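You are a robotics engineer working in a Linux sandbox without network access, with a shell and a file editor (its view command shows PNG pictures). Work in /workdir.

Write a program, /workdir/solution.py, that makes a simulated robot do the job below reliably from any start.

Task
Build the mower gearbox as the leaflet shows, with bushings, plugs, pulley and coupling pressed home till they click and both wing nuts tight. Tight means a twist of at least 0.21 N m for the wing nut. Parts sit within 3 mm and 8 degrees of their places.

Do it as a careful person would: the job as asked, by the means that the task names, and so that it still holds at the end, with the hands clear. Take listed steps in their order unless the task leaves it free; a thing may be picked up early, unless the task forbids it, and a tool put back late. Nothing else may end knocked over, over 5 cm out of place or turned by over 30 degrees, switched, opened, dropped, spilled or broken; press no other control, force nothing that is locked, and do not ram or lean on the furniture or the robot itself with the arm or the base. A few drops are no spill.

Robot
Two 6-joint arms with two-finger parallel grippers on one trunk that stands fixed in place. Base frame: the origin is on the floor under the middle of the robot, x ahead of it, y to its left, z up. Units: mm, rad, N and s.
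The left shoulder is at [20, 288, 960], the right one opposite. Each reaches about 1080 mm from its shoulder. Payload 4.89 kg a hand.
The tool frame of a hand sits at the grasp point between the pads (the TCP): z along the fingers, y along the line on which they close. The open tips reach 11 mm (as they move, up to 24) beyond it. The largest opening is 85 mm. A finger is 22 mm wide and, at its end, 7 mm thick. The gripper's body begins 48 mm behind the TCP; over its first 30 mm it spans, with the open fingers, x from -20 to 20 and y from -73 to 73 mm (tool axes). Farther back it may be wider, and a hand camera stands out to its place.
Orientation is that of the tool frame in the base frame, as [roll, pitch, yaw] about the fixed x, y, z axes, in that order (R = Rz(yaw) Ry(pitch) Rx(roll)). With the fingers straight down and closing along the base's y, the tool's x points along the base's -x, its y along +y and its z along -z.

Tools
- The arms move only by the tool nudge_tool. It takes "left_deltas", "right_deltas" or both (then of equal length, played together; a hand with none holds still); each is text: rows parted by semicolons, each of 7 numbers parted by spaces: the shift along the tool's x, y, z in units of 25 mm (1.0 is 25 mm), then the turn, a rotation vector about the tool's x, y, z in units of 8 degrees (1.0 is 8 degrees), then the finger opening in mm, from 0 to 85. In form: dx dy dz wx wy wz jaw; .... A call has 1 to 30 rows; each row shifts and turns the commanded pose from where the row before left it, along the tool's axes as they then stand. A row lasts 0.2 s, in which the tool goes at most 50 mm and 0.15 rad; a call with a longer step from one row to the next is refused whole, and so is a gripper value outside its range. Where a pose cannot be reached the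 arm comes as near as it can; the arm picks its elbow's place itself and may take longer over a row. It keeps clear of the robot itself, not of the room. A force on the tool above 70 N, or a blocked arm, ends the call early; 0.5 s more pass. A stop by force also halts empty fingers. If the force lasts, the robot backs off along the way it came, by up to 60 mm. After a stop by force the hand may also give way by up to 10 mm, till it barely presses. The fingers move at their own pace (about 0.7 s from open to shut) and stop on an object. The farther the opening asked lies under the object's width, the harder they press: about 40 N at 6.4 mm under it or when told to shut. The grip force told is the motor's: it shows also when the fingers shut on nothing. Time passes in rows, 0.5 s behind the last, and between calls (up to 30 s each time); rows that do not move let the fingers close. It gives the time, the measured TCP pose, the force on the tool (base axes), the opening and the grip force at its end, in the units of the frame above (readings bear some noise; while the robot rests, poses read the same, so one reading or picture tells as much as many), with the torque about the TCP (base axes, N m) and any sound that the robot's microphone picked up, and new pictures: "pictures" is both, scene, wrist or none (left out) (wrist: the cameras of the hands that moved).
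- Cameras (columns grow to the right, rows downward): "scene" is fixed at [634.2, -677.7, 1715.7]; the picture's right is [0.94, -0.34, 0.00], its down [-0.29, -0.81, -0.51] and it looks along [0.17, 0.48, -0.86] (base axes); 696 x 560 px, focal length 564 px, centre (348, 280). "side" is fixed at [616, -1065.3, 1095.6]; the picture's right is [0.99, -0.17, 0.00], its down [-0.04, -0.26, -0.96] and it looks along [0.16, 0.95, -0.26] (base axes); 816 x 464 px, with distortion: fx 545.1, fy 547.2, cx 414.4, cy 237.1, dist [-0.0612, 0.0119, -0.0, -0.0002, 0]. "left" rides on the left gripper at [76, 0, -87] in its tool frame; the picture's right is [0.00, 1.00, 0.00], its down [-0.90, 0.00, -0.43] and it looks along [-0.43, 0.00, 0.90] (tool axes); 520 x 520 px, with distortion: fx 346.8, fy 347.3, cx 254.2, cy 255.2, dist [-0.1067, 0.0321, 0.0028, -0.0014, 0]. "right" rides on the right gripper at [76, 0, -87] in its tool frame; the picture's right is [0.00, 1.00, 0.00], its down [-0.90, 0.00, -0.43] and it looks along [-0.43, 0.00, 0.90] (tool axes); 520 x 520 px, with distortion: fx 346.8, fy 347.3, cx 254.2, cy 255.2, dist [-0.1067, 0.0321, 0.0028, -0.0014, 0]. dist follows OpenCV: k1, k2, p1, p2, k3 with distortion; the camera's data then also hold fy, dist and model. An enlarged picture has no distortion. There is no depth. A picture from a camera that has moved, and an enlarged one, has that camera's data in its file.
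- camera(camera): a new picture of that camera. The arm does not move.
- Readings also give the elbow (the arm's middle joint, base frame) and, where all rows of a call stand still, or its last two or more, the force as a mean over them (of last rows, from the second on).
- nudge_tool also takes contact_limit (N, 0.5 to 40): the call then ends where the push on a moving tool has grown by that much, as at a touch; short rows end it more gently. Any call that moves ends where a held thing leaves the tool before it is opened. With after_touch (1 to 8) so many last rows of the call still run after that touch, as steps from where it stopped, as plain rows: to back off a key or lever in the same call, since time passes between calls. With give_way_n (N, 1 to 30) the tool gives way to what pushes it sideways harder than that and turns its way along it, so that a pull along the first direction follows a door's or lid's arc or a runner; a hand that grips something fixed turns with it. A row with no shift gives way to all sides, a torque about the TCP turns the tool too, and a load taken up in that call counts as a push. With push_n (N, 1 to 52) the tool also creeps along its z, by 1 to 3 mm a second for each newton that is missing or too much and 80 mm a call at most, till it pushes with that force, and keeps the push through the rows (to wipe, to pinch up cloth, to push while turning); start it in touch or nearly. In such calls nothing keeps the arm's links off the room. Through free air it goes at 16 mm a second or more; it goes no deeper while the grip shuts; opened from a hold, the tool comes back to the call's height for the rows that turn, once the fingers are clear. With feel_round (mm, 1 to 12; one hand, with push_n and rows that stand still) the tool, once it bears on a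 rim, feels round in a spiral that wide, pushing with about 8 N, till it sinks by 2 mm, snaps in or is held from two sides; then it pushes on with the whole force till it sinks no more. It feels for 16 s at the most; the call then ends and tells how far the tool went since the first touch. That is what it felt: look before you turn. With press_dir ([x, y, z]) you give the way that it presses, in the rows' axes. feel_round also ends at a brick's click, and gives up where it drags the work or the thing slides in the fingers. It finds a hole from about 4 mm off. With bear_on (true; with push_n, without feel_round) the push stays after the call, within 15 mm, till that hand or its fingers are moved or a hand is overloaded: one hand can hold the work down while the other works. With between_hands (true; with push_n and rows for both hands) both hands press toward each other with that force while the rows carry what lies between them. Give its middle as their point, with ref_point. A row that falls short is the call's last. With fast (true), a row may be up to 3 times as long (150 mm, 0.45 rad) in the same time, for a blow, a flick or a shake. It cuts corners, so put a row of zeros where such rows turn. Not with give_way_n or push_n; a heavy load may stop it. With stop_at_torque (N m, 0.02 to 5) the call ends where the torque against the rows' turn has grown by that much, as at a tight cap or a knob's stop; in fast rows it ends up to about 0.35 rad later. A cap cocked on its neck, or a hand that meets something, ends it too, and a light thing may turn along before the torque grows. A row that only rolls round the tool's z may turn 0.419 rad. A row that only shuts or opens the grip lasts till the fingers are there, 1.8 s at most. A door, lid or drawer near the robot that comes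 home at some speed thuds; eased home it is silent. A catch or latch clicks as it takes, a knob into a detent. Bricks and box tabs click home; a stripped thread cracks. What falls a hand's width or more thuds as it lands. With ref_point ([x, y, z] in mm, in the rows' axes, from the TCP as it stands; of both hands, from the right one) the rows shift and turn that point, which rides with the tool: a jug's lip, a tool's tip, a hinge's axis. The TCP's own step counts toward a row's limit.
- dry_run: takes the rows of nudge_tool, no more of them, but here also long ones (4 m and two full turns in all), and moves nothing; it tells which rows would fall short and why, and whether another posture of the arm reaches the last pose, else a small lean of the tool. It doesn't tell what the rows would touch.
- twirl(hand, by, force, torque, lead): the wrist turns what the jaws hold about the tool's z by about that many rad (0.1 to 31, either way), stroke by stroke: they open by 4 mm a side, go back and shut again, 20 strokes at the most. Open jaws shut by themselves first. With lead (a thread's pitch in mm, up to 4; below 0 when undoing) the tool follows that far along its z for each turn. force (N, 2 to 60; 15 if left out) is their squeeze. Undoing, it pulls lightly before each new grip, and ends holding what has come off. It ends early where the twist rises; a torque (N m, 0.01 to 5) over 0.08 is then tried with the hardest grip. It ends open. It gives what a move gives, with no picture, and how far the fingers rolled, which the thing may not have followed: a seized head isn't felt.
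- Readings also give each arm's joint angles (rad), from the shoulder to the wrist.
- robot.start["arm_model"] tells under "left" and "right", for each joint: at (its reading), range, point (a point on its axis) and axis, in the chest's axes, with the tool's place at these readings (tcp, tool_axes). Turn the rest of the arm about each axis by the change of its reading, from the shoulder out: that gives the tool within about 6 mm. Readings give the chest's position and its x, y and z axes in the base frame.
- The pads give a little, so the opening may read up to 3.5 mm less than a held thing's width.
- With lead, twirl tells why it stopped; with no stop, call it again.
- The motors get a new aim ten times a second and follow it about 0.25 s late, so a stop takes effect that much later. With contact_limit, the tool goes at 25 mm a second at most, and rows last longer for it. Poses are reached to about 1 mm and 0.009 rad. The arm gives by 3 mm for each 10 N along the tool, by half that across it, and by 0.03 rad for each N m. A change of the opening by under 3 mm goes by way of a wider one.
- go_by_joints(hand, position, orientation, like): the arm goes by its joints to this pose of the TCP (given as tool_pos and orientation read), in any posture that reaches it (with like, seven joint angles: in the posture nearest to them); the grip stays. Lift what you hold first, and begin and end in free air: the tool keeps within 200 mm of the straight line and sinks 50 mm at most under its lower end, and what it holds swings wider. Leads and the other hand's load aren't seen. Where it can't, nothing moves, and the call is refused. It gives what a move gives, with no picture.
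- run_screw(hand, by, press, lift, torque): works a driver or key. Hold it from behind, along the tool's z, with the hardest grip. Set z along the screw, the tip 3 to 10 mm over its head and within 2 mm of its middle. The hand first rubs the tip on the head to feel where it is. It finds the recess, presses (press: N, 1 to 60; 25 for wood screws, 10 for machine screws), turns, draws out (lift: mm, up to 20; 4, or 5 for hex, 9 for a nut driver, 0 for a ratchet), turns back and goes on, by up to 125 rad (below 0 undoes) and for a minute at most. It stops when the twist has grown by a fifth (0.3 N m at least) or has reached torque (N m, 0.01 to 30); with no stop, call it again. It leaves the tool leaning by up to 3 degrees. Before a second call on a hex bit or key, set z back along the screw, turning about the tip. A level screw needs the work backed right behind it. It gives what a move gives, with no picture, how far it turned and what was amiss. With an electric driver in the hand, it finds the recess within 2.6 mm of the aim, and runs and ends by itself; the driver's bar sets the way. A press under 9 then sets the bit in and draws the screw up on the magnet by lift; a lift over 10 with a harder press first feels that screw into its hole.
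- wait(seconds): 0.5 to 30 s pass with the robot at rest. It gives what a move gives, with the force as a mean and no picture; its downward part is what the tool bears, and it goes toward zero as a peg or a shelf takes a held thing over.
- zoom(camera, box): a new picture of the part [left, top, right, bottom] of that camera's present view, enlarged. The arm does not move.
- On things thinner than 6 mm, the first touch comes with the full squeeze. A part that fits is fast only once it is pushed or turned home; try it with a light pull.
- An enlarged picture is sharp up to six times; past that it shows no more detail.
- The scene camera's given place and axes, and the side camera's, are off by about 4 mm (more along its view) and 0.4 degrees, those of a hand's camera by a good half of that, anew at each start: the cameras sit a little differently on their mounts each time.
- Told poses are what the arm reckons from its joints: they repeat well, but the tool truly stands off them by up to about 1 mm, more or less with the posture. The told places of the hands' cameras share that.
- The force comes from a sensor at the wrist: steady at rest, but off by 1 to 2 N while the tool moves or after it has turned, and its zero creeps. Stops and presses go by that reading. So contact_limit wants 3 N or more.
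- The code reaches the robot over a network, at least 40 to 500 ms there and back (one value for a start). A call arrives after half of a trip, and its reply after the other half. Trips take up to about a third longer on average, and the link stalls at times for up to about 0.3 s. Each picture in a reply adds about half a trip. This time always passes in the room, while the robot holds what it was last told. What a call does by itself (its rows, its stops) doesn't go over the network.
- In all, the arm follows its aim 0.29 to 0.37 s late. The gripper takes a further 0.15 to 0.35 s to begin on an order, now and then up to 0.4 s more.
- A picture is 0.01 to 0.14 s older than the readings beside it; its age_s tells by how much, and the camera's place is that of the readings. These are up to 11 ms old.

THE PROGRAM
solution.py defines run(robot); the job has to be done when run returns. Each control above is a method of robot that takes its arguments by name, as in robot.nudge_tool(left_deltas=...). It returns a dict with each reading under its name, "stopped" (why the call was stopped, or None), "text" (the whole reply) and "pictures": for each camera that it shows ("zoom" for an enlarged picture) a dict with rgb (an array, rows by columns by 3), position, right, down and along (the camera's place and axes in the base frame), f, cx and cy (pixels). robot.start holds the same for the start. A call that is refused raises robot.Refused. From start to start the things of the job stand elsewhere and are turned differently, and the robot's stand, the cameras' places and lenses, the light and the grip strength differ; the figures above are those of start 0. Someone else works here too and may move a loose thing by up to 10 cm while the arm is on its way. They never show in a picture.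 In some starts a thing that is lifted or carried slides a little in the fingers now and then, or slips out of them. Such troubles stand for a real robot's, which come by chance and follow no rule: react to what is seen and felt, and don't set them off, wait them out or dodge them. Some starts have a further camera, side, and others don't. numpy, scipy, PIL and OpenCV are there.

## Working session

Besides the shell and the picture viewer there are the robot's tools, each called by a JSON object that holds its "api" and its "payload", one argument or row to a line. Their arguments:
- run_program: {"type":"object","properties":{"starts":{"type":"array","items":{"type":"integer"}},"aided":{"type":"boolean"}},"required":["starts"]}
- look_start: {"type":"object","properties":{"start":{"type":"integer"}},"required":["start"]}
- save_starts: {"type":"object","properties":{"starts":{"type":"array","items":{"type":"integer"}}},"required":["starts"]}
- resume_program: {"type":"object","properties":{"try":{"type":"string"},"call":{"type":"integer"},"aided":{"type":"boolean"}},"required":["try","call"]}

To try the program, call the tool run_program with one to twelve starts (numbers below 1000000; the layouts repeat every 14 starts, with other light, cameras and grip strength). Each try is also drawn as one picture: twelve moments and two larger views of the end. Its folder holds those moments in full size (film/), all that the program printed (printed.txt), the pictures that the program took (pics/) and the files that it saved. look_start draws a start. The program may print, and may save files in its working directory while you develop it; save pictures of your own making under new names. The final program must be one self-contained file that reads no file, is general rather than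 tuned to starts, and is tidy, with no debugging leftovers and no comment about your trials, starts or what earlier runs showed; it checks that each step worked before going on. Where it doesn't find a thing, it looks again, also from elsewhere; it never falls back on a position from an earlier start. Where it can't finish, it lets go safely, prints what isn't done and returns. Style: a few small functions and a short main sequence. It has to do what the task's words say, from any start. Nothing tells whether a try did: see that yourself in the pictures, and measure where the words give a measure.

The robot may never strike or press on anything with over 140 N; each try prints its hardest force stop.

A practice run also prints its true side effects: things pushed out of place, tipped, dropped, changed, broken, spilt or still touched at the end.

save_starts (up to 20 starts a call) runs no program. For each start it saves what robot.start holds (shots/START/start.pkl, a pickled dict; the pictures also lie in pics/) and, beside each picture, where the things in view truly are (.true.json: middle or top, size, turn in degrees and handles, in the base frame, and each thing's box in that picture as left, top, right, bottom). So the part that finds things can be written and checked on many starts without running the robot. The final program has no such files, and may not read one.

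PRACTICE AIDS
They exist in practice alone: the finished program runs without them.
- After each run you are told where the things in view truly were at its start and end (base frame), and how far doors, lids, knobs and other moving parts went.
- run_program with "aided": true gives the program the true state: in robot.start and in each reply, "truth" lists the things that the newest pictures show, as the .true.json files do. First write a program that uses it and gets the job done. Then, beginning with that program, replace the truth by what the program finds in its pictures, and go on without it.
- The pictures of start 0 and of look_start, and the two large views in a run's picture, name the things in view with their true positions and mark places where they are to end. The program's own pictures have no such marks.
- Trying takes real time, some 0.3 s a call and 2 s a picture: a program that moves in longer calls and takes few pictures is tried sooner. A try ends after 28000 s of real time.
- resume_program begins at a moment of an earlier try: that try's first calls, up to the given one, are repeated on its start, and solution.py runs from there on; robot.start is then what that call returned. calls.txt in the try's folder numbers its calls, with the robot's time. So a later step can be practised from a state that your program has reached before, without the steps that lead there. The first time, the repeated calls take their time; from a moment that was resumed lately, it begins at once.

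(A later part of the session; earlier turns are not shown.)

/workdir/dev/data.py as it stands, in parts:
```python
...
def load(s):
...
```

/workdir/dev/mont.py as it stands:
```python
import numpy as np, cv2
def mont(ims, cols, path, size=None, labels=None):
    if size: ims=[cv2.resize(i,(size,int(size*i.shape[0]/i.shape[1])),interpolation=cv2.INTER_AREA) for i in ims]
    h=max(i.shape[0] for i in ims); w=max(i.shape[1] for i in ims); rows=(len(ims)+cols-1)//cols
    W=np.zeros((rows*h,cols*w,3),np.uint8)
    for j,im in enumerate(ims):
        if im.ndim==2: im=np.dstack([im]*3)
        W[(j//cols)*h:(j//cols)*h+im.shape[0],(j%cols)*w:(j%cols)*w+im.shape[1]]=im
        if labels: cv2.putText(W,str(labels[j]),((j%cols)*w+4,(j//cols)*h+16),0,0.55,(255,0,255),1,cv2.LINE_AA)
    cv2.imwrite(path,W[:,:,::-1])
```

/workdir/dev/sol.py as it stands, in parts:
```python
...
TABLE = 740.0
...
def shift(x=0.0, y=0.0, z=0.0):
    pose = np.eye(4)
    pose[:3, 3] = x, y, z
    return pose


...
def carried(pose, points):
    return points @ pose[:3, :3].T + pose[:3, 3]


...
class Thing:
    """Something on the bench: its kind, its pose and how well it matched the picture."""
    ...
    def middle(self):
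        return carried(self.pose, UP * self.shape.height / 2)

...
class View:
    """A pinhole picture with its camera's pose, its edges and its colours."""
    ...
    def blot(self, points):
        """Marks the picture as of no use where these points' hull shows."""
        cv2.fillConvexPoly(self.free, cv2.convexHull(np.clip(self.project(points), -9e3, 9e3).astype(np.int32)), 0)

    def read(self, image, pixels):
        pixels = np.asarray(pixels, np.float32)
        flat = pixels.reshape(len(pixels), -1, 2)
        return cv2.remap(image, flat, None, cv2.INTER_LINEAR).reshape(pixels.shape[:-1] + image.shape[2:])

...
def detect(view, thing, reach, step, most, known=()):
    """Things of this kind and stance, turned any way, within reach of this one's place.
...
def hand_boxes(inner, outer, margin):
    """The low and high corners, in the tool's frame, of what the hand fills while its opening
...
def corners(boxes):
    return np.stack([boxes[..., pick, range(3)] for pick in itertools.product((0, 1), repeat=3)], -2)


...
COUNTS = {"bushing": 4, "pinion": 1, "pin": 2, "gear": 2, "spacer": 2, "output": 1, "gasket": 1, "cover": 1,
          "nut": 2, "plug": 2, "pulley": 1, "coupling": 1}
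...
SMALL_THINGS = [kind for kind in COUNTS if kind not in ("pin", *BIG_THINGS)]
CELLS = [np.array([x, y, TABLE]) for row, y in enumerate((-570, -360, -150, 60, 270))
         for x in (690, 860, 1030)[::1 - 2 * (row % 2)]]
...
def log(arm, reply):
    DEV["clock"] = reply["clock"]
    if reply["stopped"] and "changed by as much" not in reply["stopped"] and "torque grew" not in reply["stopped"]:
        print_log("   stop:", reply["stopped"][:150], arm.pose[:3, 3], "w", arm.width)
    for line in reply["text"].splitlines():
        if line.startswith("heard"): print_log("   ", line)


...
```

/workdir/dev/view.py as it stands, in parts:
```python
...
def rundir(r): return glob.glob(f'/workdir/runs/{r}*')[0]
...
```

View /workdir/pics/m.png

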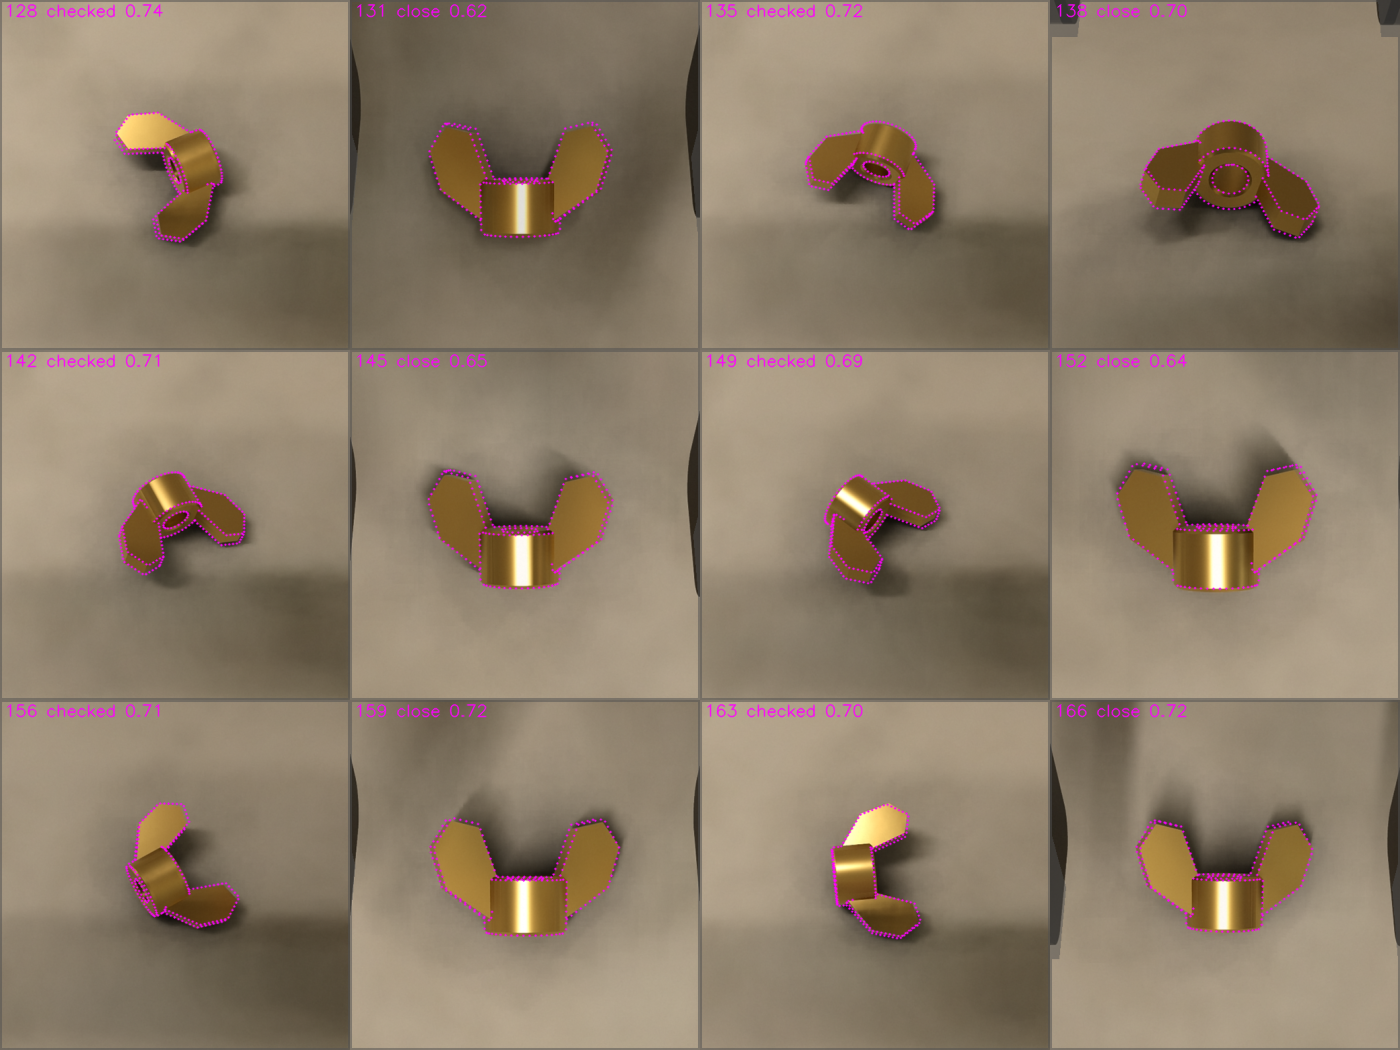

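```bash
cd /workdir; cat > dev/t24.py <<'EOF'
# statistics of picks of lying things
import glob,re,collections
rows=[]
for f in sorted(glob.glob('/workdir/runs/03*/log.txt')):
    L=open(f).read().splitlines(); last=None
    for i,l in enumerate(L):
        m=re.match(r'\s*\d+ plan (\w+)\(.* t(\d+) s[-\d.]+\) (\w+) \[(\S+) (\S+)\] \[(\S+) (\S+)\] \((\S+) ',l)
        if m: last=m
        if ' picked ' in l and last and int(last[2])>20:
            nxt=' | '.join(x.strip()[:70] for x in L[i+1:i+3])
            rows.append((last[1],f.split('/')[-2],last[2],last[5],last[7],last[8],l.split('picked')[1].strip(),nxt))
for r in sorted(rows): print(*r)
EOF
python3 dev/t24.py | cut -c1-210
```

```text
bushing 035_start409 81 40.0 -40.6 23.95 23.5 24.0 [-0.7 0.7 -0.0] 386 held steady 0.75 [0.0 0.1 -0.2] tilt 0.0 slid 0.77 [0.0 -0.0 -0.7] | 386 align frame 0.00 [0.0 0.0 0.0] move [-0.4 -0.7 -3.9] [-0.0 0.0 0.0
cover 035_start402 35 15.0 -5.9 59.86 65.0 59.9 [0.5 0.3 1.6] 1317 held steady 0.22 [2.0 0.4 0.3] tilt 1.3 slid 0.23 [2.0 -2.6 4.8]  | 1317 align frame 0.18 [-0.2 -0.2 0.0] move [-0.3 -0.1 -1.6] [0.5 -0.2 
gear 035_start402 64 -15.0 48.9 54.16 54.0 54.2 [-0.1 -0.4 0.4] 752 held steady 0.74 [0.1 0.2 0.1] tilt 0.4 slid 0.74 [0.1 0.3 0.1] ti | 752 align frame 0.51 [-0.1 -0.8 -0.0] move [-0.1 -2.3 -5.0] [0.4 0.2 5
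gear 035_start403 180 -65.0 54.8 54.56 62.6 54.6 [2.5 -2.4 18.7] 1462 search gear [799.6 -262.1 751.1] | 1486 examined [799.6 -262.1 740.0] gear(799.4 -262.0 760.4 y149 t180 s
gear 035_start403 180 -65.0 54.8 54.60 62.6 54.6 [0.4 -1.4 17.2] stop: stopped in row 1 (left hand): the arm was blocked (forearm on so | 1568 search gear [799.5 -261.8 750.9]
gear 035_start403 180 -65.0 54.8 54.60 62.6 54.6 [2.5 -2.9 19.8] 1354 search gear [799.6 -261.9 751.0] | 1378 examined [799.6 -261.9 740.0] gear(799.2 -262.0 761.2 y167 t180 s
gear 035_start403 180 -65.0 54.9 54.60 62.6 54.6 [2.6 -2.6 18.2] 1242 search gear [799.6 -261.9 750.6] | 1266 examined [799.6 -261.9 740.0] gear(799.3 -262.1 760.9 y95 t180 s0
gear 035_start407 90 -0.0 -0.0 54.21 54.1 54.2 [-0.6 -0.3 -0.0] 1173 held steady 0.63 [-0.0 -0.2 0.1] tilt 90.3 slid 0.62 [0.1 -0.2 0. | 1177 set down gear(693.9 -144.4 768.0 y59 t91 s1.00)
gear 035_start407 90 -30.0 60.0 54.04 54.1 54.0 [0.3 -0.0 -0.6] 1336 SLID steady 0.46 [-0.2 -0.7 -0.3] tilt 0.4 slid 0.64 [-0.0 -0.1 - | 1336 align frame 0.45 [0.8 0.9 -0.0] move [-0.2 0.4 -5.3] [-1.0 0.7 -8
gear 035_start407 90 50.0 -40.1 53.94 0.0 53.9 [0.3 0.5 0.3] 1215 search gear [683.7 -138.4 767.3] | 1238 examined [683.7 -138.4 740.0] gear(732.3 -151.3 767.2 y14 t90 s0.
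gear 035_start408 180 -65.0 54.9 54.58 54.1 54.6 [-0.6 -0.0 0.3] 1049 held steady 0.67 [0.1 0.6 0.6] tilt 60.4 slid 0.68 [-0.1 0.7 0.6] | 1051 set down gear(742.4 -305.2 776.2 y77 t60 s1.00)
gear 035_start408 180 -65.0 54.9 54.66 53.6 54.7 [0.4 0.4 0.2] 958 held steady 0.66 [0.4 0.4 0.8] tilt 60.2 slid 0.66 [0.2 0.5 0.8] t | 960 set down gear(743.1 -304.9 776.8 y139 t60 s1.00)
gear 035_start408 180 -65.0 55.0 54.62 54.1 54.6 [0.1 0.5 0.1] 865 held steady 0.68 [0.4 0.6 0.8] tilt 59.7 slid 0.70 [0.3 0.6 0.9] t | 867 set down gear(742.8 -305.4 776.3 y-160 t60 s1.00)
gear 035_start408 180 -65.0 55.0 54.63 53.6 54.6 [-0.4 -0.2 0.8] 769 held steady 0.62 [-0.0 -0.5 0.9] tilt 60.0 slid 0.63 [-0.1 -0.4 0. | 771 set down gear(741.4 -306.2 776.4 y163 t60 s1.00)
gear 036_start500 180 60.0 -59.8 54.37 54.4 (54.34 54.37) [0.1 -0.0 0.2] 1777 held steady 0.49 [0.5 0.3 -0.4] tilt 62.1 slid 0.51 [0.1 0.4 -1.4 | 1779 set down gear(692.8 -143.5 776.9 y-87 t62 s1.00)
gear 036_start500 62 -50.0 12.1 54.62 54.4 (54.62 54.62) [-0.7 -0.2 -0.2] heard: pop | 1876 again the right arm was stopped on its way
nut 035_start400 88 -40.0 48.2 31.73 8.5 31.7 [-0.3 -0.4 0.4] 1214 held steady 0.03 [-1.1 -0.5 -0.0] tilt 0.0 slid 0.03 [-1.2 -0.7 - | 1214 align frame 0.25 [0.6 -0.8 0.0] move [1.1 -1.0 -6.7] [-0.0 0.0 0.
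nut 035_start405 115 -50.0 64.8 31.68 0.0 31.7 [0.5 0.1 0.3] 1152 search nut [673.1 -147.0 746.6] | 1168 examined [673.1 -147.0 740.0] nut(693.3 -150.5 746.4 y-59 t91 s0.
nut 035_start405 179 -55.0 35.8 14.07 13.9 14.1 [-0.0 0.0 0.3] 1344 held steady 0.71 [-0.8 -0.4 -0.1] tilt 90.7 slid 0.72 [-1.0 -0.5  | 1347 set down nut(690.9 -5.2 756.1 y-173 t91 s1.00)
nut 035_start405 88 -40.0 48.3 31.72 8.1 31.7 [-0.0 0.4 -0.1] 1234 held steady 0.06 [0.5 0.1 0.1] tilt 0.0 slid 0.04 [0.5 0.3 0.4] t | 1234 align frame 0.15 [0.2 -0.5 0.0] move [-0.0 -1.0 -5.6] [-0.0 0.0 -
nut 036_start503 87 -35.0 52.1 31.21 11.2 (31.21 31.21) [-0.0 -0.3 1.0] 974 search nut [808.9 -534.0 747.4] | 989 examined [808.9 -534.0 740.0] nut(816.4 -545.9 746.4 y-109 t90 s0.
nut 036_start503 88 -35.0 52.8 31.83 8.8 (31.83 31.83) [0.4 0.1 1.7] 1278 search nut [818.3 -558.5 747.2] | 1292 examined [818.3 -558.5 740.0] nut(806.3 -547.2 746.6 y7 t89 s0.57
nut 036_start503 88 30.0 -58.2 31.76 14.8 (31.76 31.76) [0.1 -0.4 1.9] 1049 search nut [807.6 -543.2 747.3] | 1063 examined [807.6 -543.2 740.0] nut(813.0 -541.8 746.3 y-64 t91 s0.
nut 036_start503 89 -40.0 48.6 31.71 8.8 (31.71 31.71) [-0.0 -0.5 0.3] 1125 search nut [804.4 -546.1 747.2] | 1141 examined [804.4 -546.1 740.0] nut(820.8 -543.7 746.6 y140 t93 s0.
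nut 036_start503 89 -40.0 49.3 31.82 0.0 (31.82 31.82) [0.1 -0.2 -0.3] 1352 search nut [807.7 -556.8 747.2] | 1367 examined [807.7 -556.8 740.0] nut(779.4 -517.0 740.2 y37 t1 s0.57
nut 036_start503 90 -40.0 49.8 31.71 12.0 (31.71 31.71) [-0.0 0.3 2.2] 1203 search nut [814.4 -551.1 747.2] | 1218 examined [814.4 -551.1 740.0] nut(812.9 -550.0 746.0 y33 t89 s0.5
output 035_start401 62 -25.0 36.7 9.99 9.6 10.0 [0.2 -0.6 -0.4] 908 held steady 0.65 [-0.2 -0.2 0.0] tilt 0.9 slid 0.65 [-0.2 -0.2 0.1 | 908 align frame 0.71 [-0.7 0.6 0.0] move [-0.3 -1.2 -6.2] [-0.9 -0.1 6
output 035_start406 127 20.0 -45.4 54.71 54.4 54.7 [-0.7 0.2 1.5] 1562 SLID steady 0.47 [-0.3 0.1 -0.7] tilt 58.8 slid 0.57 [-0.3 0.1 -0 | 1565 set down output(718.6 -150.4 744.2 y-47 t58 s1.00)
output 035_start406 59 35.0 -23.5 9.98 9.9 10.0 [-0.3 -0.2 0.5] 1583 SLID steady 0.33 [0.3 -0.3 -0.3] tilt 1.6 slid 0.55 [0.7 -0.7 -3. | 1583 align frame 0.30 [-0.5 0.3 0.0] move [-3.1 3.1 -1.7] [2.2 2.0 -6.
output 036_start510 62 -25.0 36.8 9.95 9.7 (9.95 9.95) [-0.0 -0.5 0.1] 768 held steady 0.62 [-0.3 1.0 -0.4] tilt 0.0 slid 0.62 [-0.2 0.4 -0.7 | 768 align frame 0.73 [0.3 -0.7 0.0] move [-0.1 -2.1 -5.0] [-0.0 -0
pin 035_start400 90 45.0 -44.8 9.91 10.1 9.9 [0.3 0.1 -0.4] 666 held steady 0.86 [0.0 0.6 0.0] tilt 0.8 slid 0.89 [0.0 0.3 1.2] ti | 666 align frame 0.07 [-0.3 -0.0 0.0] move [0.1 0.7 -5.5] [0.5 0.5 0.0]
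pin 035_start405 90 -40.0 50.1 9.85 9.9 9.8 [-0.2 -0.8 -0.1] 561 held steady 0.47 [-0.7 0.6 0.1] tilt 1.1 slid 0.50 [-0.7 0.6 0.2]  | 561 align frame 0.71 [0.6 -0.4 0.0] move [1.0 -1.2 -5.7] [0.7 0.8 -0.0
pin 035_start405 90 -40.0 50.1 9.89 9.9 9.9 [0.3 -0.0 0.1] 470 held steady 0.47 [-0.5 -0.7 0.2] tilt 0.7 slid 0.46 [-0.5 -0.6 0.3 | 470 align frame 0.73 [0.4 -0.1 -0.0] move [0.2 0.1 -6.4] [-0.4 0.6 0.0
pin 035_start406 90 -40.0 50.2 9.97 9.9 10.0 [-0.4 -0.4 -0.2] 758 held steady 0.54 [0.2 0.1 -0.2] tilt 1.2 slid 0.33 [2.1 1.0 7.0] t | 758 align frame 0.71 [0.9 0.3 0.0] move [1.2 -0.1 -5.8] [-0.6 -1.0 -0.
pinion 035_start401 101 40.0 -60.6 9.93 10.0 9.9 [-0.6 -0.1 0.1] 610 held steady 0.38 [-0.0 0.5 0.0] tilt 0.8 slid 0.38 [-0.1 0.5 0.1]  | 610 align frame 0.21 [-0.7 -0.8 -0.0] move [-0.2 -0.3 -5.3] [-0.5 0.7 
pinion 035_start402 101 -45.0 55.7 9.98 9.9 10.0 [-0.5 0.4 -0.1] 490 held steady 0.62 [0.3 0.3 -0.5] tilt 0.0 slid 0.63 [0.5 -0.1 -0.6] | 490 align frame 0.65 [-0.5 0.6 0.0] move [-0.3 -0.7 -6.0] [-0.0 0.0 0.
pinion 035_start403 104 -0.0 -0.0 34.80 34.3 34.8 [-0.5 -0.7 -0.3] 696 held steady 0.67 [-0.5 0.3 0.0] tilt 103.2 slid 0.65 [0.1 -0.1 -0. | 699 set down pinion(718.3 1.7 764.3 y41 t103 s1.00)
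pinion 035_start403 104 45.0 -58.8 9.96 9.9 10.0 [0.5 -0.1 0.8] 775 held steady 0.61 [-0.1 0.0 0.0] tilt 0.4 slid 0.60 [-0.0 0.2 -0.4] | 775 align frame 0.25 [0.6 0.7 0.0] move [1.0 -0.4 -5.8] [-0.4 0.2 -0.0
pinion 035_start407 103 -45.0 58.5 9.96 10.0 10.0 [0.2 -0.3 -0.0] 751 SLID steady 0.53 [0.8 -1.4 0.7] tilt 0.7 slid 0.61 [-0.2 0.1 1.2]  | 751 align frame 0.45 [-1.3 1.8 -0.0] move [-1.1 3.0 -7.8] [-0.3 -0.6 0
pinion 035_start408 71 -10.0 61.3 9.84 9.9 9.8 [0.3 0.4 0.2] 514 held steady 0.62 [0.3 -0.4 -0.0] tilt 0.0 slid 0.61 [0.4 -0.5 -0.1 | 514 align frame 0.63 [-1.5 1.2 -0.0] move [-1.6 1.8 -6.7] [-0.0 0.0 -0
plug 035_start401 179 -65.0 25.2 15.47 0.0 15.5 [-0.0 -0.3 0.1] 2038 search plug [698.0 -75.1 747.9] | 2059 examined [698.0 -75.1 740.0] plug(698.6 -82.0 753.7 y-176 t178 s0
plug 035_start401 180 -65.0 25.1 15.47 0.0 15.5 [0.7 0.5 -0.6] 2131 search plug [698.4 -81.0 747.9] | 2152 examined [698.4 -81.0 740.0] plug(696.4 -87.6 753.4 y180 t177 s0.
plug 035_start401 180 -65.0 25.3 15.47 28.8 15.5 [-5.9 0.4 27.1] 2314 search plug [695.3 -91.4 747.6] | 2335 examined [695.3 -91.4 740.0] plug(696.2 -92.5 753.6 y180 t178 s0.
plug 035_start401 180 -65.0 25.3 15.69 0.0 15.7 [-0.3 0.5 -0.1] 2224 search plug [696.3 -86.3 747.5] | 2246 examined [696.3 -86.3 740.0] plug(696.2 -92.4 753.6 y-0 t177 s0.5
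plug 035_start401 89 -50.0 39.2 15.98 15.6 16.0 [0.4 -0.2 -0.5] 1900 held steady 0.57 [-0.6 -1.4 0.1] tilt 0.8 slid 0.60 [-0.4 -1.0 0. | 1900 align frame 0.71 [0.1 0.5 -0.0] move [0.6 1.4 -6.5] [-0.6 0.6 -0.
plug 035_start407 179 -60.0 29.2 15.68 0.0 15.7 [-0.2 -0.2 0.4] 2608 search plug [716.7 69.8 747.8] | 2623 examined [716.7 69.8 740.0] plug(720.2 100.7 753.8 y-172 t179 s0.
plug 035_start407 179 -60.0 29.3 15.46 0.0 15.5 [-0.3 0.1 -0.2] 2452 search plug [711.6 56.0 747.9] | 2468 examined [711.6 56.0 740.0] plug(714.6 63.5 753.7 y169 t179 s0.73
plug 035_start407 179 -65.0 24.2 15.69 10.0 15.7 [0.4 0.3 0.7] 2963 held steady 0.60 [-0.1 0.0 -0.3] tilt 91.3 slid 0.62 [-2.3 -1.2 - | 2966 set down plug(689.9 43.7 748.7 y121 t91 s1.00)
plug 035_start407 180 -60.0 30.0 15.47 0.0 15.5 [0.2 -0.4 -0.2] 2528 search plug [714.2 62.6 747.8] | 2543 examined [714.2 62.6 740.0] plug(717.2 70.6 754.0 y176 t178 s0.72
plug 035_start407 180 -65.0 24.7 15.70 0.0 15.7 [0.4 -0.1 -0.1] 2720 search plug [719.8 99.6 748.2] | 2736 examined [719.8 99.6 740.0] plug(727.1 108.7 753.7 y172 t179 s0.7
plug 035_start407 180 -65.0 25.1 15.47 0.0 15.5 [0.5 -0.1 0.1] 2797 search plug [726.8 107.7 747.9] | 2813 examined [726.8 107.7 740.0] plug(752.2 145.4 754.0 y180 t180 s0.
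plug 035_start407 180 -65.0 25.1 15.69 0.0 15.7 [0.5 -0.1 -0.1] 2873 search plug [751.7 144.6 747.9] | 2889 examined [751.7 144.6 740.0] plug(761.3 160.8 754.1 y168 t179 s0.
plug 035_start407 90 -55.0 35.3 15.96 16.0 16.0 [0.8 -0.3 0.2] 2993 held steady 0.66 [-1.5 -0.8 -0.1] tilt 0.0 slid 0.59 [1.3 0.9 -1. | 2993 align frame 0.72 [0.3 -0.1 0.0] move [2.3 0.6 -7.4] [0.0 0.0 0.0]
plug 035_start408 178 -30.0 -30.0 15.46 10.4 15.5 [0.0 -0.8 1.1] 3076 held steady 0.68 [0.0 0.5 0.0] tilt 179.3 slid 0.71 [-0.0 0.5 -0. | 3078 set down plug(735.0 -139.8 754.8 y-150 t179 s1.00)
plug 035_start408 178 -60.0 27.8 15.46 0.0 15.5 [-0.0 -0.2 -0.7] 2896 search plug [1014.5 -46.5 747.6] | 2930 examined [1014.5 -46.5 740.0] plug(1024.5 -57.6 753.7 y165 t178 s
plug 035_start408 179 -60.0 28.6 15.47 0.0 15.5 [-0.1 -0.9 0.2] 2640 search plug [1001.6 -33.3 747.5] | 2674 examined [1001.6 -33.3 740.0] plug(1006.8 -41.3 753.7 y-180 t178 
plug 035_start408 179 -60.0 28.7 15.45 0.0 15.5 [0.3 -0.2 0.0] 2770 search plug [1006.9 -40.6 747.5] | 2804 examined [1006.9 -40.6 740.0] plug(1014.3 -47.0 753.8 y180 t177 s
plug 035_start408 179 -60.0 28.7 15.69 0.0 15.7 [0.5 -0.3 0.4] 2300 search plug [996.6 -27.9 747.5] | 2334 examined [996.6 -27.9 740.0] plug(1001.7 -33.7 753.5 y-180 t178 s
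plug 035_start408 179 -65.0 23.8 15.68 28.9 15.7 [3.5 0.2 36.1] 2525 search plug [1001.2 -33.1 747.4] | 2558 examined [1001.2 -33.1 740.0] plug(1001.4 -34.0 753.5 y1 t179 s0.
plug 035_start408 179 -65.0 23.9 15.67 28.1 15.7 [4.4 1.2 36.3] 2413 search plug [1001.3 -33.4 747.4] | 2447 examined [1001.3 -33.4 740.0] plug(1001.6 -33.9 753.7 y-179 t178 
plug 035_start408 179 -65.0 24.4 15.71 0.0 15.7 [0.1 0.4 0.4] 3122 search plug [734.5 -141.1 747.4] | 3137 examined [734.5 -141.1 740.0] plug(750.2 -121.4 753.8 y177 t180 s
plug 035_start408 180 -65.0 24.7 15.47 28.9 15.5 [-3.2 -0.1 31.3] 3324 search plug [749.3 -116.4 747.4] | 3347 examined [749.3 -116.4 740.0] plug(749.4 -116.7 754.0 y169 t179 s
plug 035_start408 180 -65.0 25.0 15.67 0.0 15.7 [0.3 -0.2 0.3] 3219 search plug [749.8 -122.7 747.6] | 3234 examined [749.8 -122.7 740.0] plug(749.4 -116.8 753.7 y180 t179 s
plug 035_start408 180 -65.0 25.1 15.68 28.9 15.7 [-3.4 -0.4 31.5] 3434 search plug [749.6 -116.5 747.4] | 3457 examined [749.6 -116.5 740.0] plug(749.3 -116.5 753.5 y59 t179 s0
plug 035_start408 180 -65.0 25.1 15.68 28.9 15.7 [-3.4 0.6 30.8] 3677 END {'heard': 4, 'snap': 4} cpu 1352 rss 460
plug 035_start408 180 -65.0 25.1 15.70 28.9 15.7 [-3.3 -0.1 31.2] 3555 search plug [749.1 -116.6 747.6] | 3578 examined [749.1 -116.6 740.0] plug(749.3 -116.8 753.9 y169 t179 s
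spacer 035_start400 44 30.0 -14.0 17.96 18.0 18.0 [-0.0 -0.1 -0.3] 867 held steady 0.71 [-0.3 0.2 0.1] tilt 0.7 slid 0.71 [-0.4 0.3 0.7]  | 867 align frame 0.28 [0.1 -0.3 0.0] move [-0.3 -0.2 -6.6] [0.7 0.3 -0.
spacer 035_start403 92 -40.0 47.8 17.87 17.7 17.9 [0.0 0.0 0.1] 1030 held steady 0.64 [0.0 -0.2 -0.3] tilt 0.9 slid 0.68 [-0.1 -0.6 -0 | 1030 align frame 0.40 [0.0 -0.2 -0.0] move [-0.1 -0.4 -5.6] [0.9 -0.3 
```

```bash
cd /workdir/dev; export OMP_NUM_THREADS=1 OPENBLAS_NUM_THREADS=1; head -40 ../runs/036_start500/log.txt | cut -c1-1500; python3 view.py 036_start500 1,2,3,5,10-18,23-25 4 380 x
```

```text
   9 big base(828.6 -51.9 739.7 y-90 t0 s0.54) 
  13 big rack(961.4 -233.9 739.9 y-83 t0 s0.30) 
  18 big rack(961.6 -233.5 739.9 y-83 t0 s0.30) 
  24 big rack(960.5 -232.3 739.9 y-83 t0 s0.52) 
  28 big leaflet(1037.6 23.9 740.0 y-0 t0 s0.19) 
  33 big leaflet(1037.6 23.9 740.0 y-0 t0 s0.19) 
  46 big leaflet(1037.8 31.0 740.3 y-0 t0 s0.55) 
  87 mount right [-1.0 1.1 0.7] [0.1 0.3 0.1] [-0.0 -0.0 0.0] 6 
 158 big gasket(930.7 216.0 753.9 y-82 t0 s0.72) 
 162 big cover(754.5 286.5 739.9 y76 t0 s0.59) 
 207 mount left [-1.3 1.5 0.6] [0.1 -0.1 0.1] [0.5 -0.5 -0.7] 8 
 246 search bushing None 
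 271 examined [860.0 -360.0 740.0] bushing(948.2 -437.1 754.8 y-18 t89 s0.12) (0.09 0.15186004 0.00) v39
 298 examined [860.0 -360.0 740.0] bushing(964.6 -422.8 748.1 y23 t78 s0.12) (0.07 0.16550882 0.00) v42
 324 examined [1030.0 -360.0 740.0] bushing(973.7 -424.8 746.1 y66 t88 s0.01) (0.07 0.16109203 0.11) v45
 350 examined [690.0 -360.0 740.0] bushing(664.7 -271.8 739.0 y-0 t2 s0.41) (0.35 0.46316993 0.00) v48
 374 checked bushing(664.7 -271.6 740.0 y16 t0 s0.67) v51
 374 search gear None 
 394 examined [860.0 -360.0 740.0] gear(831.2 -372.0 791.5 y160 t179 s0.49) (0.50 0.48923507 0.00) v54
 422 checked gear(831.4 -372.0 792.5 y178 t180 s0.63) v57
 447 examined [860.0 -360.0 740.0] gear(960.4 -422.2 738.6 y-23 t2 s0.26) (0.22 0.28939864 0.00) v60
 474 examined [1030.0 -360.0 740.0] gear(959.8 -422.0 739.0 y-22 t1 s0.35) (0.29 0.40881816 0.00) v63
 502 checked gear(959.9 -421.4 740.1 y-22 t0 s0.53) v66
 502 search output None 
 530 examined [860.0 -360.0 740.0] output(830.8 -371.9 739.2 y-3 t0 s-0.01) (0.50 0.090955794 0.31) v69
 563 examined [860.0 -360.0 740.0] output(966.8 -399.5 745.3 y98 t62 s0.05) (0.13 0.028606916 0.03) v72
 598 examined [1030.0 -360.0 740.0] output(1034.2 -367.2 868.4 y6 t156 s0.13) (0.14 0.12533267 0.00) v75
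 629 examined [690.0 -360.0 740.0] output(638.7 -451.9 765.3 y40 t85 s0.21) (0.22 0.1971498 0.00) v78
 662 examined [860.0 -570.0 740.0] output(894.3 -614.3 778.7 y2 t103 s0.17) (0.21 0.12324399 0.00) v81
 699 examined [860.0 -150.0 740.0] output(1053.8 -71.1 790.4 y-1 t122 s0.11) (0.23 0.0 0.00) v84
 733 examined [690.0 -570.0 740.0] output(768.0 -684.1 773.7 y2 t102 s0.16) (0.18 0.13622175 0.00) v87
 765 examined [1030.0 -570.0 740.0] output(904.8 -668.3 752.0 y28 t64 s0.20) (0.23 0.16047765 0.00) v90
 801 examined [690.0 -150.0 740.0] output(800.3 -55.0 792.7 y3 t127 s0.05) (0.20 0.013795815 0.06) v93
 846 examined [1030.0 -150.0 740.0] output(1152.6 -190.6 816.6 y-29 t65 s0.20) (0.19 0.21745886 0.00) v96
 896 examined [860.0 60.0 740.0] output(1056.7 147.2 791.4 y-6 t125 s0.10) (0.19 0.008906118 0.00) v99
 945 examined [1030.0 60.0 740.0] output(984.4 165.2 744.7 y-1 t58 s0.11) (0.26 0.04310906 0.04) v102
 976 examined [690.0 60.0 740.0] output(554.9 127.0 766.4 y166 t95 s0.18) (0.32 0.082997836 0.02) v105
1009 examined [860.0 270.0 740.0] output(976.4 185.5 823.7 y157 t115 s0.17) (0.25 0.07909125 0.00) v108
1042 examined [690.0 270.0 740.0] output(638.4 263.1 753.5 y-48 t85 s0.17) (0.30 0.19160695 0.08) v111
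1074 examined [1030.0 270.0 740.0] output(1125.0 268.8 797.7 y6 t36 s0.17) (0.21 0.122649424 0.00) v114
```

View /workdir/pics/m.png

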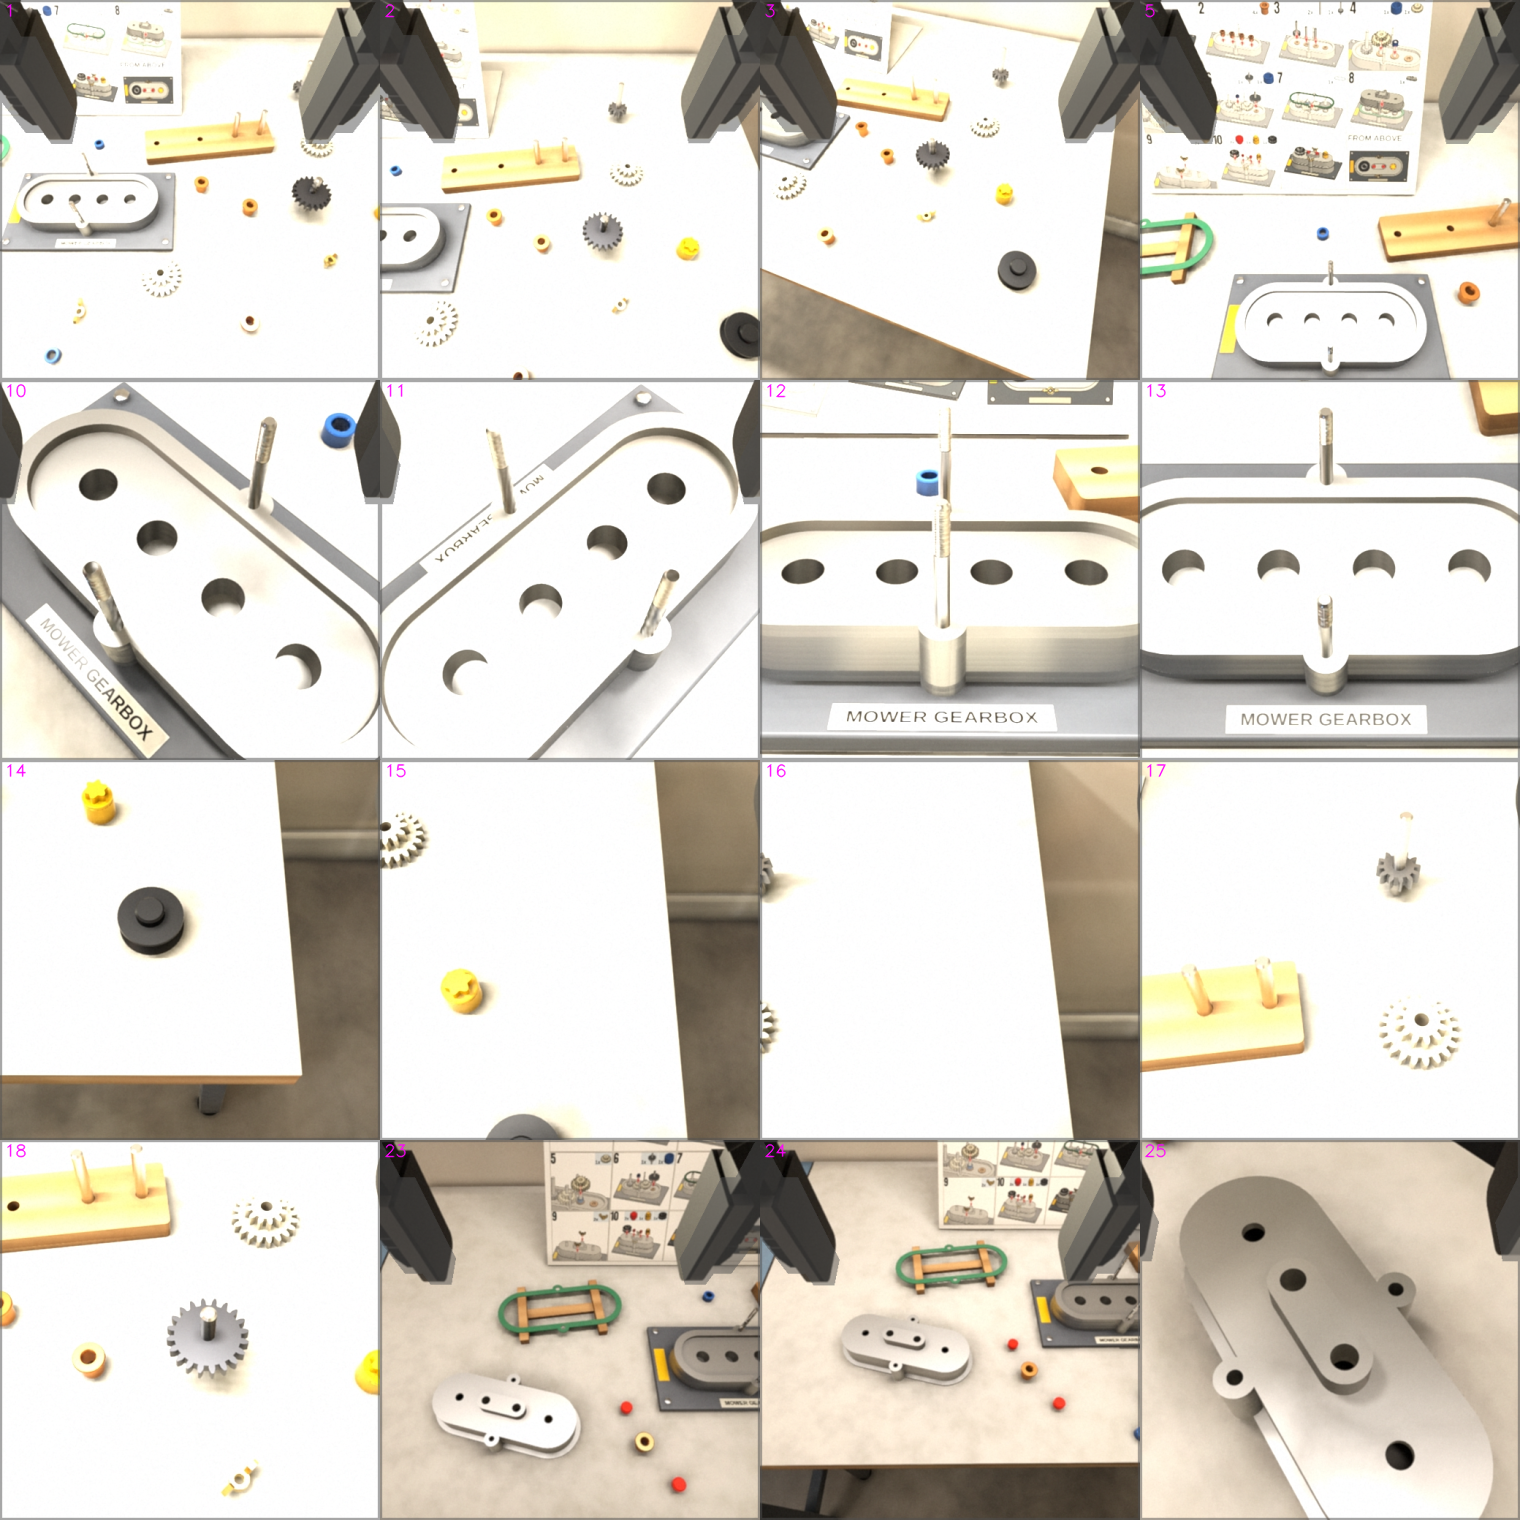

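```bash
cd /workdir/dev; ls -t *.py | head -40; grep -l "detect(" t*.py; cat t22.py; python3 - <<'EOF'
from data import *
D=load(99)
print(D.keys())
for v in D['views']: print({k:(np.round(x,0).tolist() if isinstance(x,np.ndarray) and x.size<4 else x if isinstance(x,(str,float,int)) else '') for k,x in v.items()}, round(v['P']['f']), v['T'][:3,3])
EOF
```

```text
t24.py
t23.py
t22.py
sol.py
mock.py
inject.py
t21.py
t20.py
ed.py
t19.py
t18.py
t15.py
t17.py
stray.py
t16.py
t14.py
t13.py
label.py
cases.py
collect.py
t12.py
t11.py
t10.py
dbg.py
t9.py
t8.py
t7.py
view.py
t6.py
t5.py
t4.py
t3.py
t2.py
t1.py
data.py
d1.py
e17.py
e16.py
e14.py
e15.py
t10.py
t3.py
import glob,cv2,numpy as np
rows=[]
for d in glob.glob('../shots/*')+glob.glob('../runs/03[0-6]_*'):
    for c in ('right','left'):
        im=cv2.imread(f'{d}/pics/000_{c}.png')
        if im is None: continue
        rows.append((round(float((im.min(2)>=250).mean()),3),round(float((im.max(2)>=250).mean()),3),int(np.percentile(im.min(2),85)),d.split('/')[-1],c))
rows.sort(key=lambda r:(r[2],r[0]))
print(len(rows)); print(*rows[:8],sep='\n'); print(*rows[-22:],sep='\n')
dict_keys(['views', 'log', 'start', 'things'])
{'tag': 'wide', 'side': 'right', 'P': '', 'p': [647.0, -270.0, 1148.0], 'R': '', 'truth': '', 'T': ''} 375 [ 560.3 -269.8 1224.3]
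{'tag': 'cell', 'side': 'right', 'P': '', 'p': [577.0, -571.0, 1032.0], 'R': '', 'truth': '', 'T': ''} 744 [ 500.8 -571.5 1119. ]
{'tag': 'cell', 'side': 'right', 'P': '', 'p': [736.0, -569.0, 1032.0], 'R': '', 'truth': '', 'T': ''} 744 [ 659.6 -569.7 1118.7]
{'tag': 'cell', 'side': 'right', 'P': '', 'p': [845.0, -571.0, 1009.0], 'R': '', 'truth': '', 'T': ''} 744 [ 756.3 -571.2 1082.3]
{'tag': 'cell', 'side': 'right', 'P': '', 'p': [846.0, -360.0, 1010.0], 'R': '', 'truth': '', 'T': ''} 744 [ 756.5 -359.9 1082.1]
{'tag': 'cell', 'side': 'right', 'P': '', 'p': [736.0, -361.0, 1032.0], 'R': '', 'truth': '', 'T': ''} 744 [ 659.6 -362.4 1118.8]
{'tag': 'cell', 'side': 'right', 'P': '', 'p': [575.0, -360.0, 1033.0], 'R': '', 'truth': '', 'T': ''} 744 [ 499.2 -360.5 1119.9]
{'tag': 'cell', 'side': 'right', 'P': '', 'p': [575.0, -150.0, 1032.0], 'R': '', 'truth': '', 'T': ''} 744 [ 499.9 -149.9 1119.6]
{'tag': 'cell', 'side': 'right', 'P': '', 'p': [736.0, -150.0, 1032.0], 'R': '', 'truth': '', 'T': ''} 744 [ 659.9 -150.5 1119.4]
{'tag': 'cell', 'side': 'right', 'P': '', 'p': [846.0, -150.0, 1011.0], 'R': '', 'truth': '', 'T': ''} 744 [ 756.2 -150.9 1083.1]
{'tag': 'wide', 'side': 'left', 'P': '', 'p': [649.0, 130.0, 1146.0], 'R': '', 'truth': '', 'T': ''} 375 [ 561.9  128.6 1222.3]
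{'tag': 'cell', 'side': 'left', 'P': '', 'p': [575.0, 60.0, 1032.0], 'R': '', 'truth': '', 'T': ''} 744 [ 499.2   59.8 1119.2]
{'tag': 'cell', 'side': 'left', 'P': '', 'p': [735.0, 60.0, 1033.0], 'R': '', 'truth': '', 'T': ''} 744 [ 659.6   59.5 1119.6]
{'tag': 'cell', 'side': 'left', 'P': '', 'p': [846.0, 59.0, 1009.0], 'R': '', 'truth': '', 'T': ''} 744 [ 756.9   58.8 1081.9]
{'tag': 'cell', 'side': 'left', 'P': '', 'p': [845.0, 270.0, 1010.0], 'R': '', 'truth': '', 'T': ''} 744 [ 756.3  269.  1082.4]
{'tag': 'cell', 'side': 'left', 'P': '', 'p': [736.0, 270.0, 1032.0], 'R': '', 'truth': '', 'T': ''} 744 [ 659.9  269.3 1119.1]
{'tag': 'cell', 'side': 'left', 'P': '', 'p': [576.0, 271.0, 1032.0], 'R': '', 'truth': '', 'T': ''} 744 [ 500.2  270.4 1118.3]
```

```bash
cd /workdir/dev; cat > t25.py <<'EOF'
# sweep detection under over-exposure: t25.py RUN:TRUTHRUN:GAIN ...
from view import *
import sol,sys
sol.say=lambda *a,**k:None
def raw(r,n): return pickle.load(open(f'{rundir(r)}/v%03d.pkl'%n,'rb'))
def truth(r):
    for n in range(25,60):
        d=raw(r,n)
        if len(d['loose'])==20: return [Thing(*t) for t in d['loose']],[Thing(*t) for t in d['fixed']]
def mk(d,gain,white):
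    im=cv2.imdecode(d['png'],1)
    if gain>0: im=np.clip(im*(gain*255/d['white'].min()),0,255).astype(np.uint8)
    v=View(dict(rgb=im,f=d['f'],cx=d['lens'][0,2],cy=d['lens'][1,2]),d['T'],white)
    f=hand_boxes(d['width'],d['width'],.5)[:8]; f[:,0,0]=0
    for c in corners(f): v.blot(carried(d['tool'],c))
    return v
for arg in sys.argv[1:]:
    r,tr,gain=arg.split(':'); gain=float(gain); T,F=truth(tr); found=[]; white=mk(raw(r,1),gain,None).white
    for n in range(5,40):
        d=raw(r,n); 
        if d['side']!='right': break
        eye=d['T'][:3,3]; ax=d['T'][:3,2]; p=eye+ax*(TABLE-eye[2])/ax[2]
        cell=min(CELLS,key=lambda c:norm(c-p))
        if norm(cell-p)>12 or not 650<d['f']<800: continue
        v=mk(d,gain,white); known=F[:3]+[t for t in T if t.kind=='pin']
        for kind in SMALL_THINGS: found+=detect(v,Thing(kind,shift(*cell)),135,2.2,COUNTS[kind]+1,known)
    out=[]
    for kind in SMALL_THINGS:
        tt=[t for t in T if t.kind==kind and t.middle[1]<-50]
        good=[max([f.score for f in found if f.kind==kind and norm(f.middle-t.middle)<5]+[0]) for t in tt]
        bad=max([f.score for f in found if f.kind==kind and not any(norm(f.middle-t.middle)<15 for t in T if t.kind==kind)]+[0])
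        out.append('%s %.2f/%.2f'%(kind[:4],min(good+[9]),bad))
    print(arg,' '.join(out),flush=True)
EOF
export OMP_NUM_THREADS=1 OPENBLAS_NUM_THREADS=1; ls ../runs | grep -E "start(206|304|402)"; (time python3 t25.py 036_start500:035_start402:0 036_start501:036_start501:0 036_start501:036_start501:1.4 > o1.txt) 2>&1 | grep real & python3 t25.py 036_start504:036_start504:0 036_start504:036_start504:1.4 036_start508:036_start508:1.4 > o2.txt; wait; cat o1.txt o2.txt
```

```text
033_start206
034_start304
035_start402
real	0m52.209s
036_start500:035_start402:0 bush 0.00/0.00 pini 0.00/0.00 gear 0.00/0.00 spac 9.00/0.00 outp 0.00/0.00 nut 0.00/0.00 plug 9.00/0.00 pull 0.00/0.00 coup 0.00/0.00
036_start501:036_start501:0 bush 0.71/0.21 pini 0.54/0.42 gear 0.55/0.12 spac 0.55/0.10 outp 0.58/0.14 nut 0.47/0.20 plug 9.00/0.16 pull 0.75/0.18 coup 0.66/0.16
036_start501:036_start501:1.4 bush 0.62/0.26 pini 0.00/0.24 gear 0.30/0.17 spac 0.33/0.12 outp 0.55/0.10 nut 0.36/0.20 plug 9.00/0.16 pull 0.75/0.15 coup 0.44/0.11
036_start504:036_start504:0 bush 0.00/0.00 pini 9.00/0.00 gear 0.00/0.00 spac 0.00/0.00 outp 0.00/0.00 nut 0.00/0.00 plug 0.00/0.00 pull 0.00/0.00 coup 0.00/0.00
036_start504:036_start504:1.4 bush 0.00/0.00 pini 9.00/0.00 gear 0.00/0.00 spac 0.00/0.00 outp 0.00/0.00 nut 0.00/0.00 plug 0.00/0.00 pull 0.00/0.00 coup 0.00/0.00
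036_start508:036_start508:1.4 bush 0.30/0.30 pini 0.45/0.19 gear 0.25/0.13 spac 0.32/0.10 outp 0.48/0.05 nut 0.43/0.20 plug 9.00/0.16 pull 0.68/0.13 coup 0.41/0.16
```

```bash
cd /workdir/dev; export OMP_NUM_THREADS=1 OPENBLAS_NUM_THREADS=1; sed -i 's/if norm(cell-p)>12 or not 650<d\[.f.\]<800: continue/if norm(cell-p)>12 or not 600<d["f"]<900: continue/' t25.py; python3 - <<'EOF'
from view import *
for r in ('036_start500','036_start504'):
  for n in range(12,20):
    d=pickle.load(open(f'{rundir(r)}/v%03d.pkl'%n,'rb'))
    eye=d['T'][:3,3]; ax=d['T'][:3,2]; p=eye+ax*(TABLE-eye[2])/ax[2]; print(n,d['side'],p,d['f'],d['white'])
EOF
```

```text
12 right [877.27 -51.49 740.  ] 832.2 [255. 255. 255.]
13 right [845.09 -52.03 740.  ] 1355.0 [255. 255. 255.]
14 right [ 690.64 -568.42  740.  ] 753.4 [255. 255. 255.]
15 right [ 860.41 -567.8   740.  ] 751.0 [255. 255. 255.]
16 right [1029.15 -570.36  740.  ] 751.0 [255. 255. 255.]
17 right [1031.81 -359.58  740.  ] 750.7 [255. 255. 255.]
18 right [ 861.13 -358.7   740.  ] 750.7 [255. 255. 255.]
19 right [ 690.67 -357.84  740.  ] 751.0 [255. 255. 255.]
12 right [ 847.17 -100.13  740.  ] 1355.0 [255. 254. 223.]
13 right [ 689.54 -572.04  740.  ] 754.5 [255. 254. 223.]
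14 right [ 860.7  -567.74  740.  ] 751.0 [255. 254. 223.]
15 right [1028.58 -573.59  740.  ] 754.5 [255. 254. 223.]
16 right [1030.43 -360.88  740.  ] 752.7 [255. 254. 223.]
17 right [ 861.4  -363.31  740.  ] 751.0 [255. 254. 223.]
18 right [ 692.12 -359.22  740.  ] 750.7 [255. 254. 223.]
19 right [ 691.17 -151.88  740.  ] 750.7 [255. 254. 223.]
```

```bash
cd /workdir/dev; export OMP_NUM_THREADS=1 OPENBLAS_NUM_THREADS=1; sed -i "s/if d\['side'\]!='right': break/if d['side']!='right' or len(d['loose'])>2: continue/" t25.py; cat > r25.sh <<'EOF'
python3 t25.py 036_start500:035_start402:0 036_start501:036_start501:0 036_start501:036_start501:1.4 036_start511:036_start511:1.6 > o1.txt & python3 t25.py 036_start504:036_start504:0 036_start504:036_start504:1.4 036_start508:036_start508:1.4 036_start507:036_start507:0 > o2.txt; wait; cat o1.txt o2.txt
EOF
sh r25.sh
```

```text
036_start500:035_start402:0 bush 0.36/0.22 pini 0.40/0.20 gear 0.18/0.11 spac 9.00/0.12 outp 0.32/0.08 nut 0.35/0.21 plug 9.00/0.16 pull 0.68/0.14 coup 0.63/0.16
036_start501:036_start501:0 bush 0.71/0.21 pini 0.54/0.42 gear 0.55/0.12 spac 0.55/0.10 outp 0.58/0.14 nut 0.47/0.20 plug 9.00/0.16 pull 0.75/0.18 coup 0.66/0.16
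036_start501:036_start501:1.4 bush 0.62/0.26 pini 0.00/0.24 gear 0.30/0.17 spac 0.33/0.12 outp 0.55/0.10 nut 0.36/0.20 plug 9.00/0.16 pull 0.75/0.15 coup 0.44/0.11
036_start511:036_start511:1.6 bush 0.41/0.24 pini 0.21/0.24 gear 0.25/0.14 spac 0.37/0.15 outp 0.52/0.00 nut 0.39/0.31 plug 0.70/0.15 pull 0.73/0.18 coup 0.46/0.21
036_start504:036_start504:0 bush 0.67/0.27 pini 9.00/0.40 gear 0.51/0.08 spac 0.58/0.13 outp 0.56/0.13 nut 0.53/0.20 plug 0.74/0.19 pull 0.70/0.20 coup 0.59/0.13
036_start504:036_start504:1.4 bush 0.44/0.23 pini 9.00/0.24 gear 0.33/0.13 spac 0.52/0.13 outp 0.55/0.00 nut 0.54/0.24 plug 0.56/0.18 pull 0.70/0.17 coup 0.53/0.13
036_start508:036_start508:1.4 bush 0.30/0.30 pini 0.45/0.19 gear 0.25/0.13 spac 0.32/0.10 outp 0.48/0.05 nut 0.43/0.20 plug 9.00/0.16 pull 0.68/0.13 coup 0.41/0.16
036_start507:036_start507:0 bush 0.69/0.22 pini 0.60/0.45 gear 0.55/0.15 spac 0.57/0.15 outp 0.57/0.09 nut 0.47/0.21 plug 9.00/0.16 pull 0.83/0.14 coup 0.58/0.12
```

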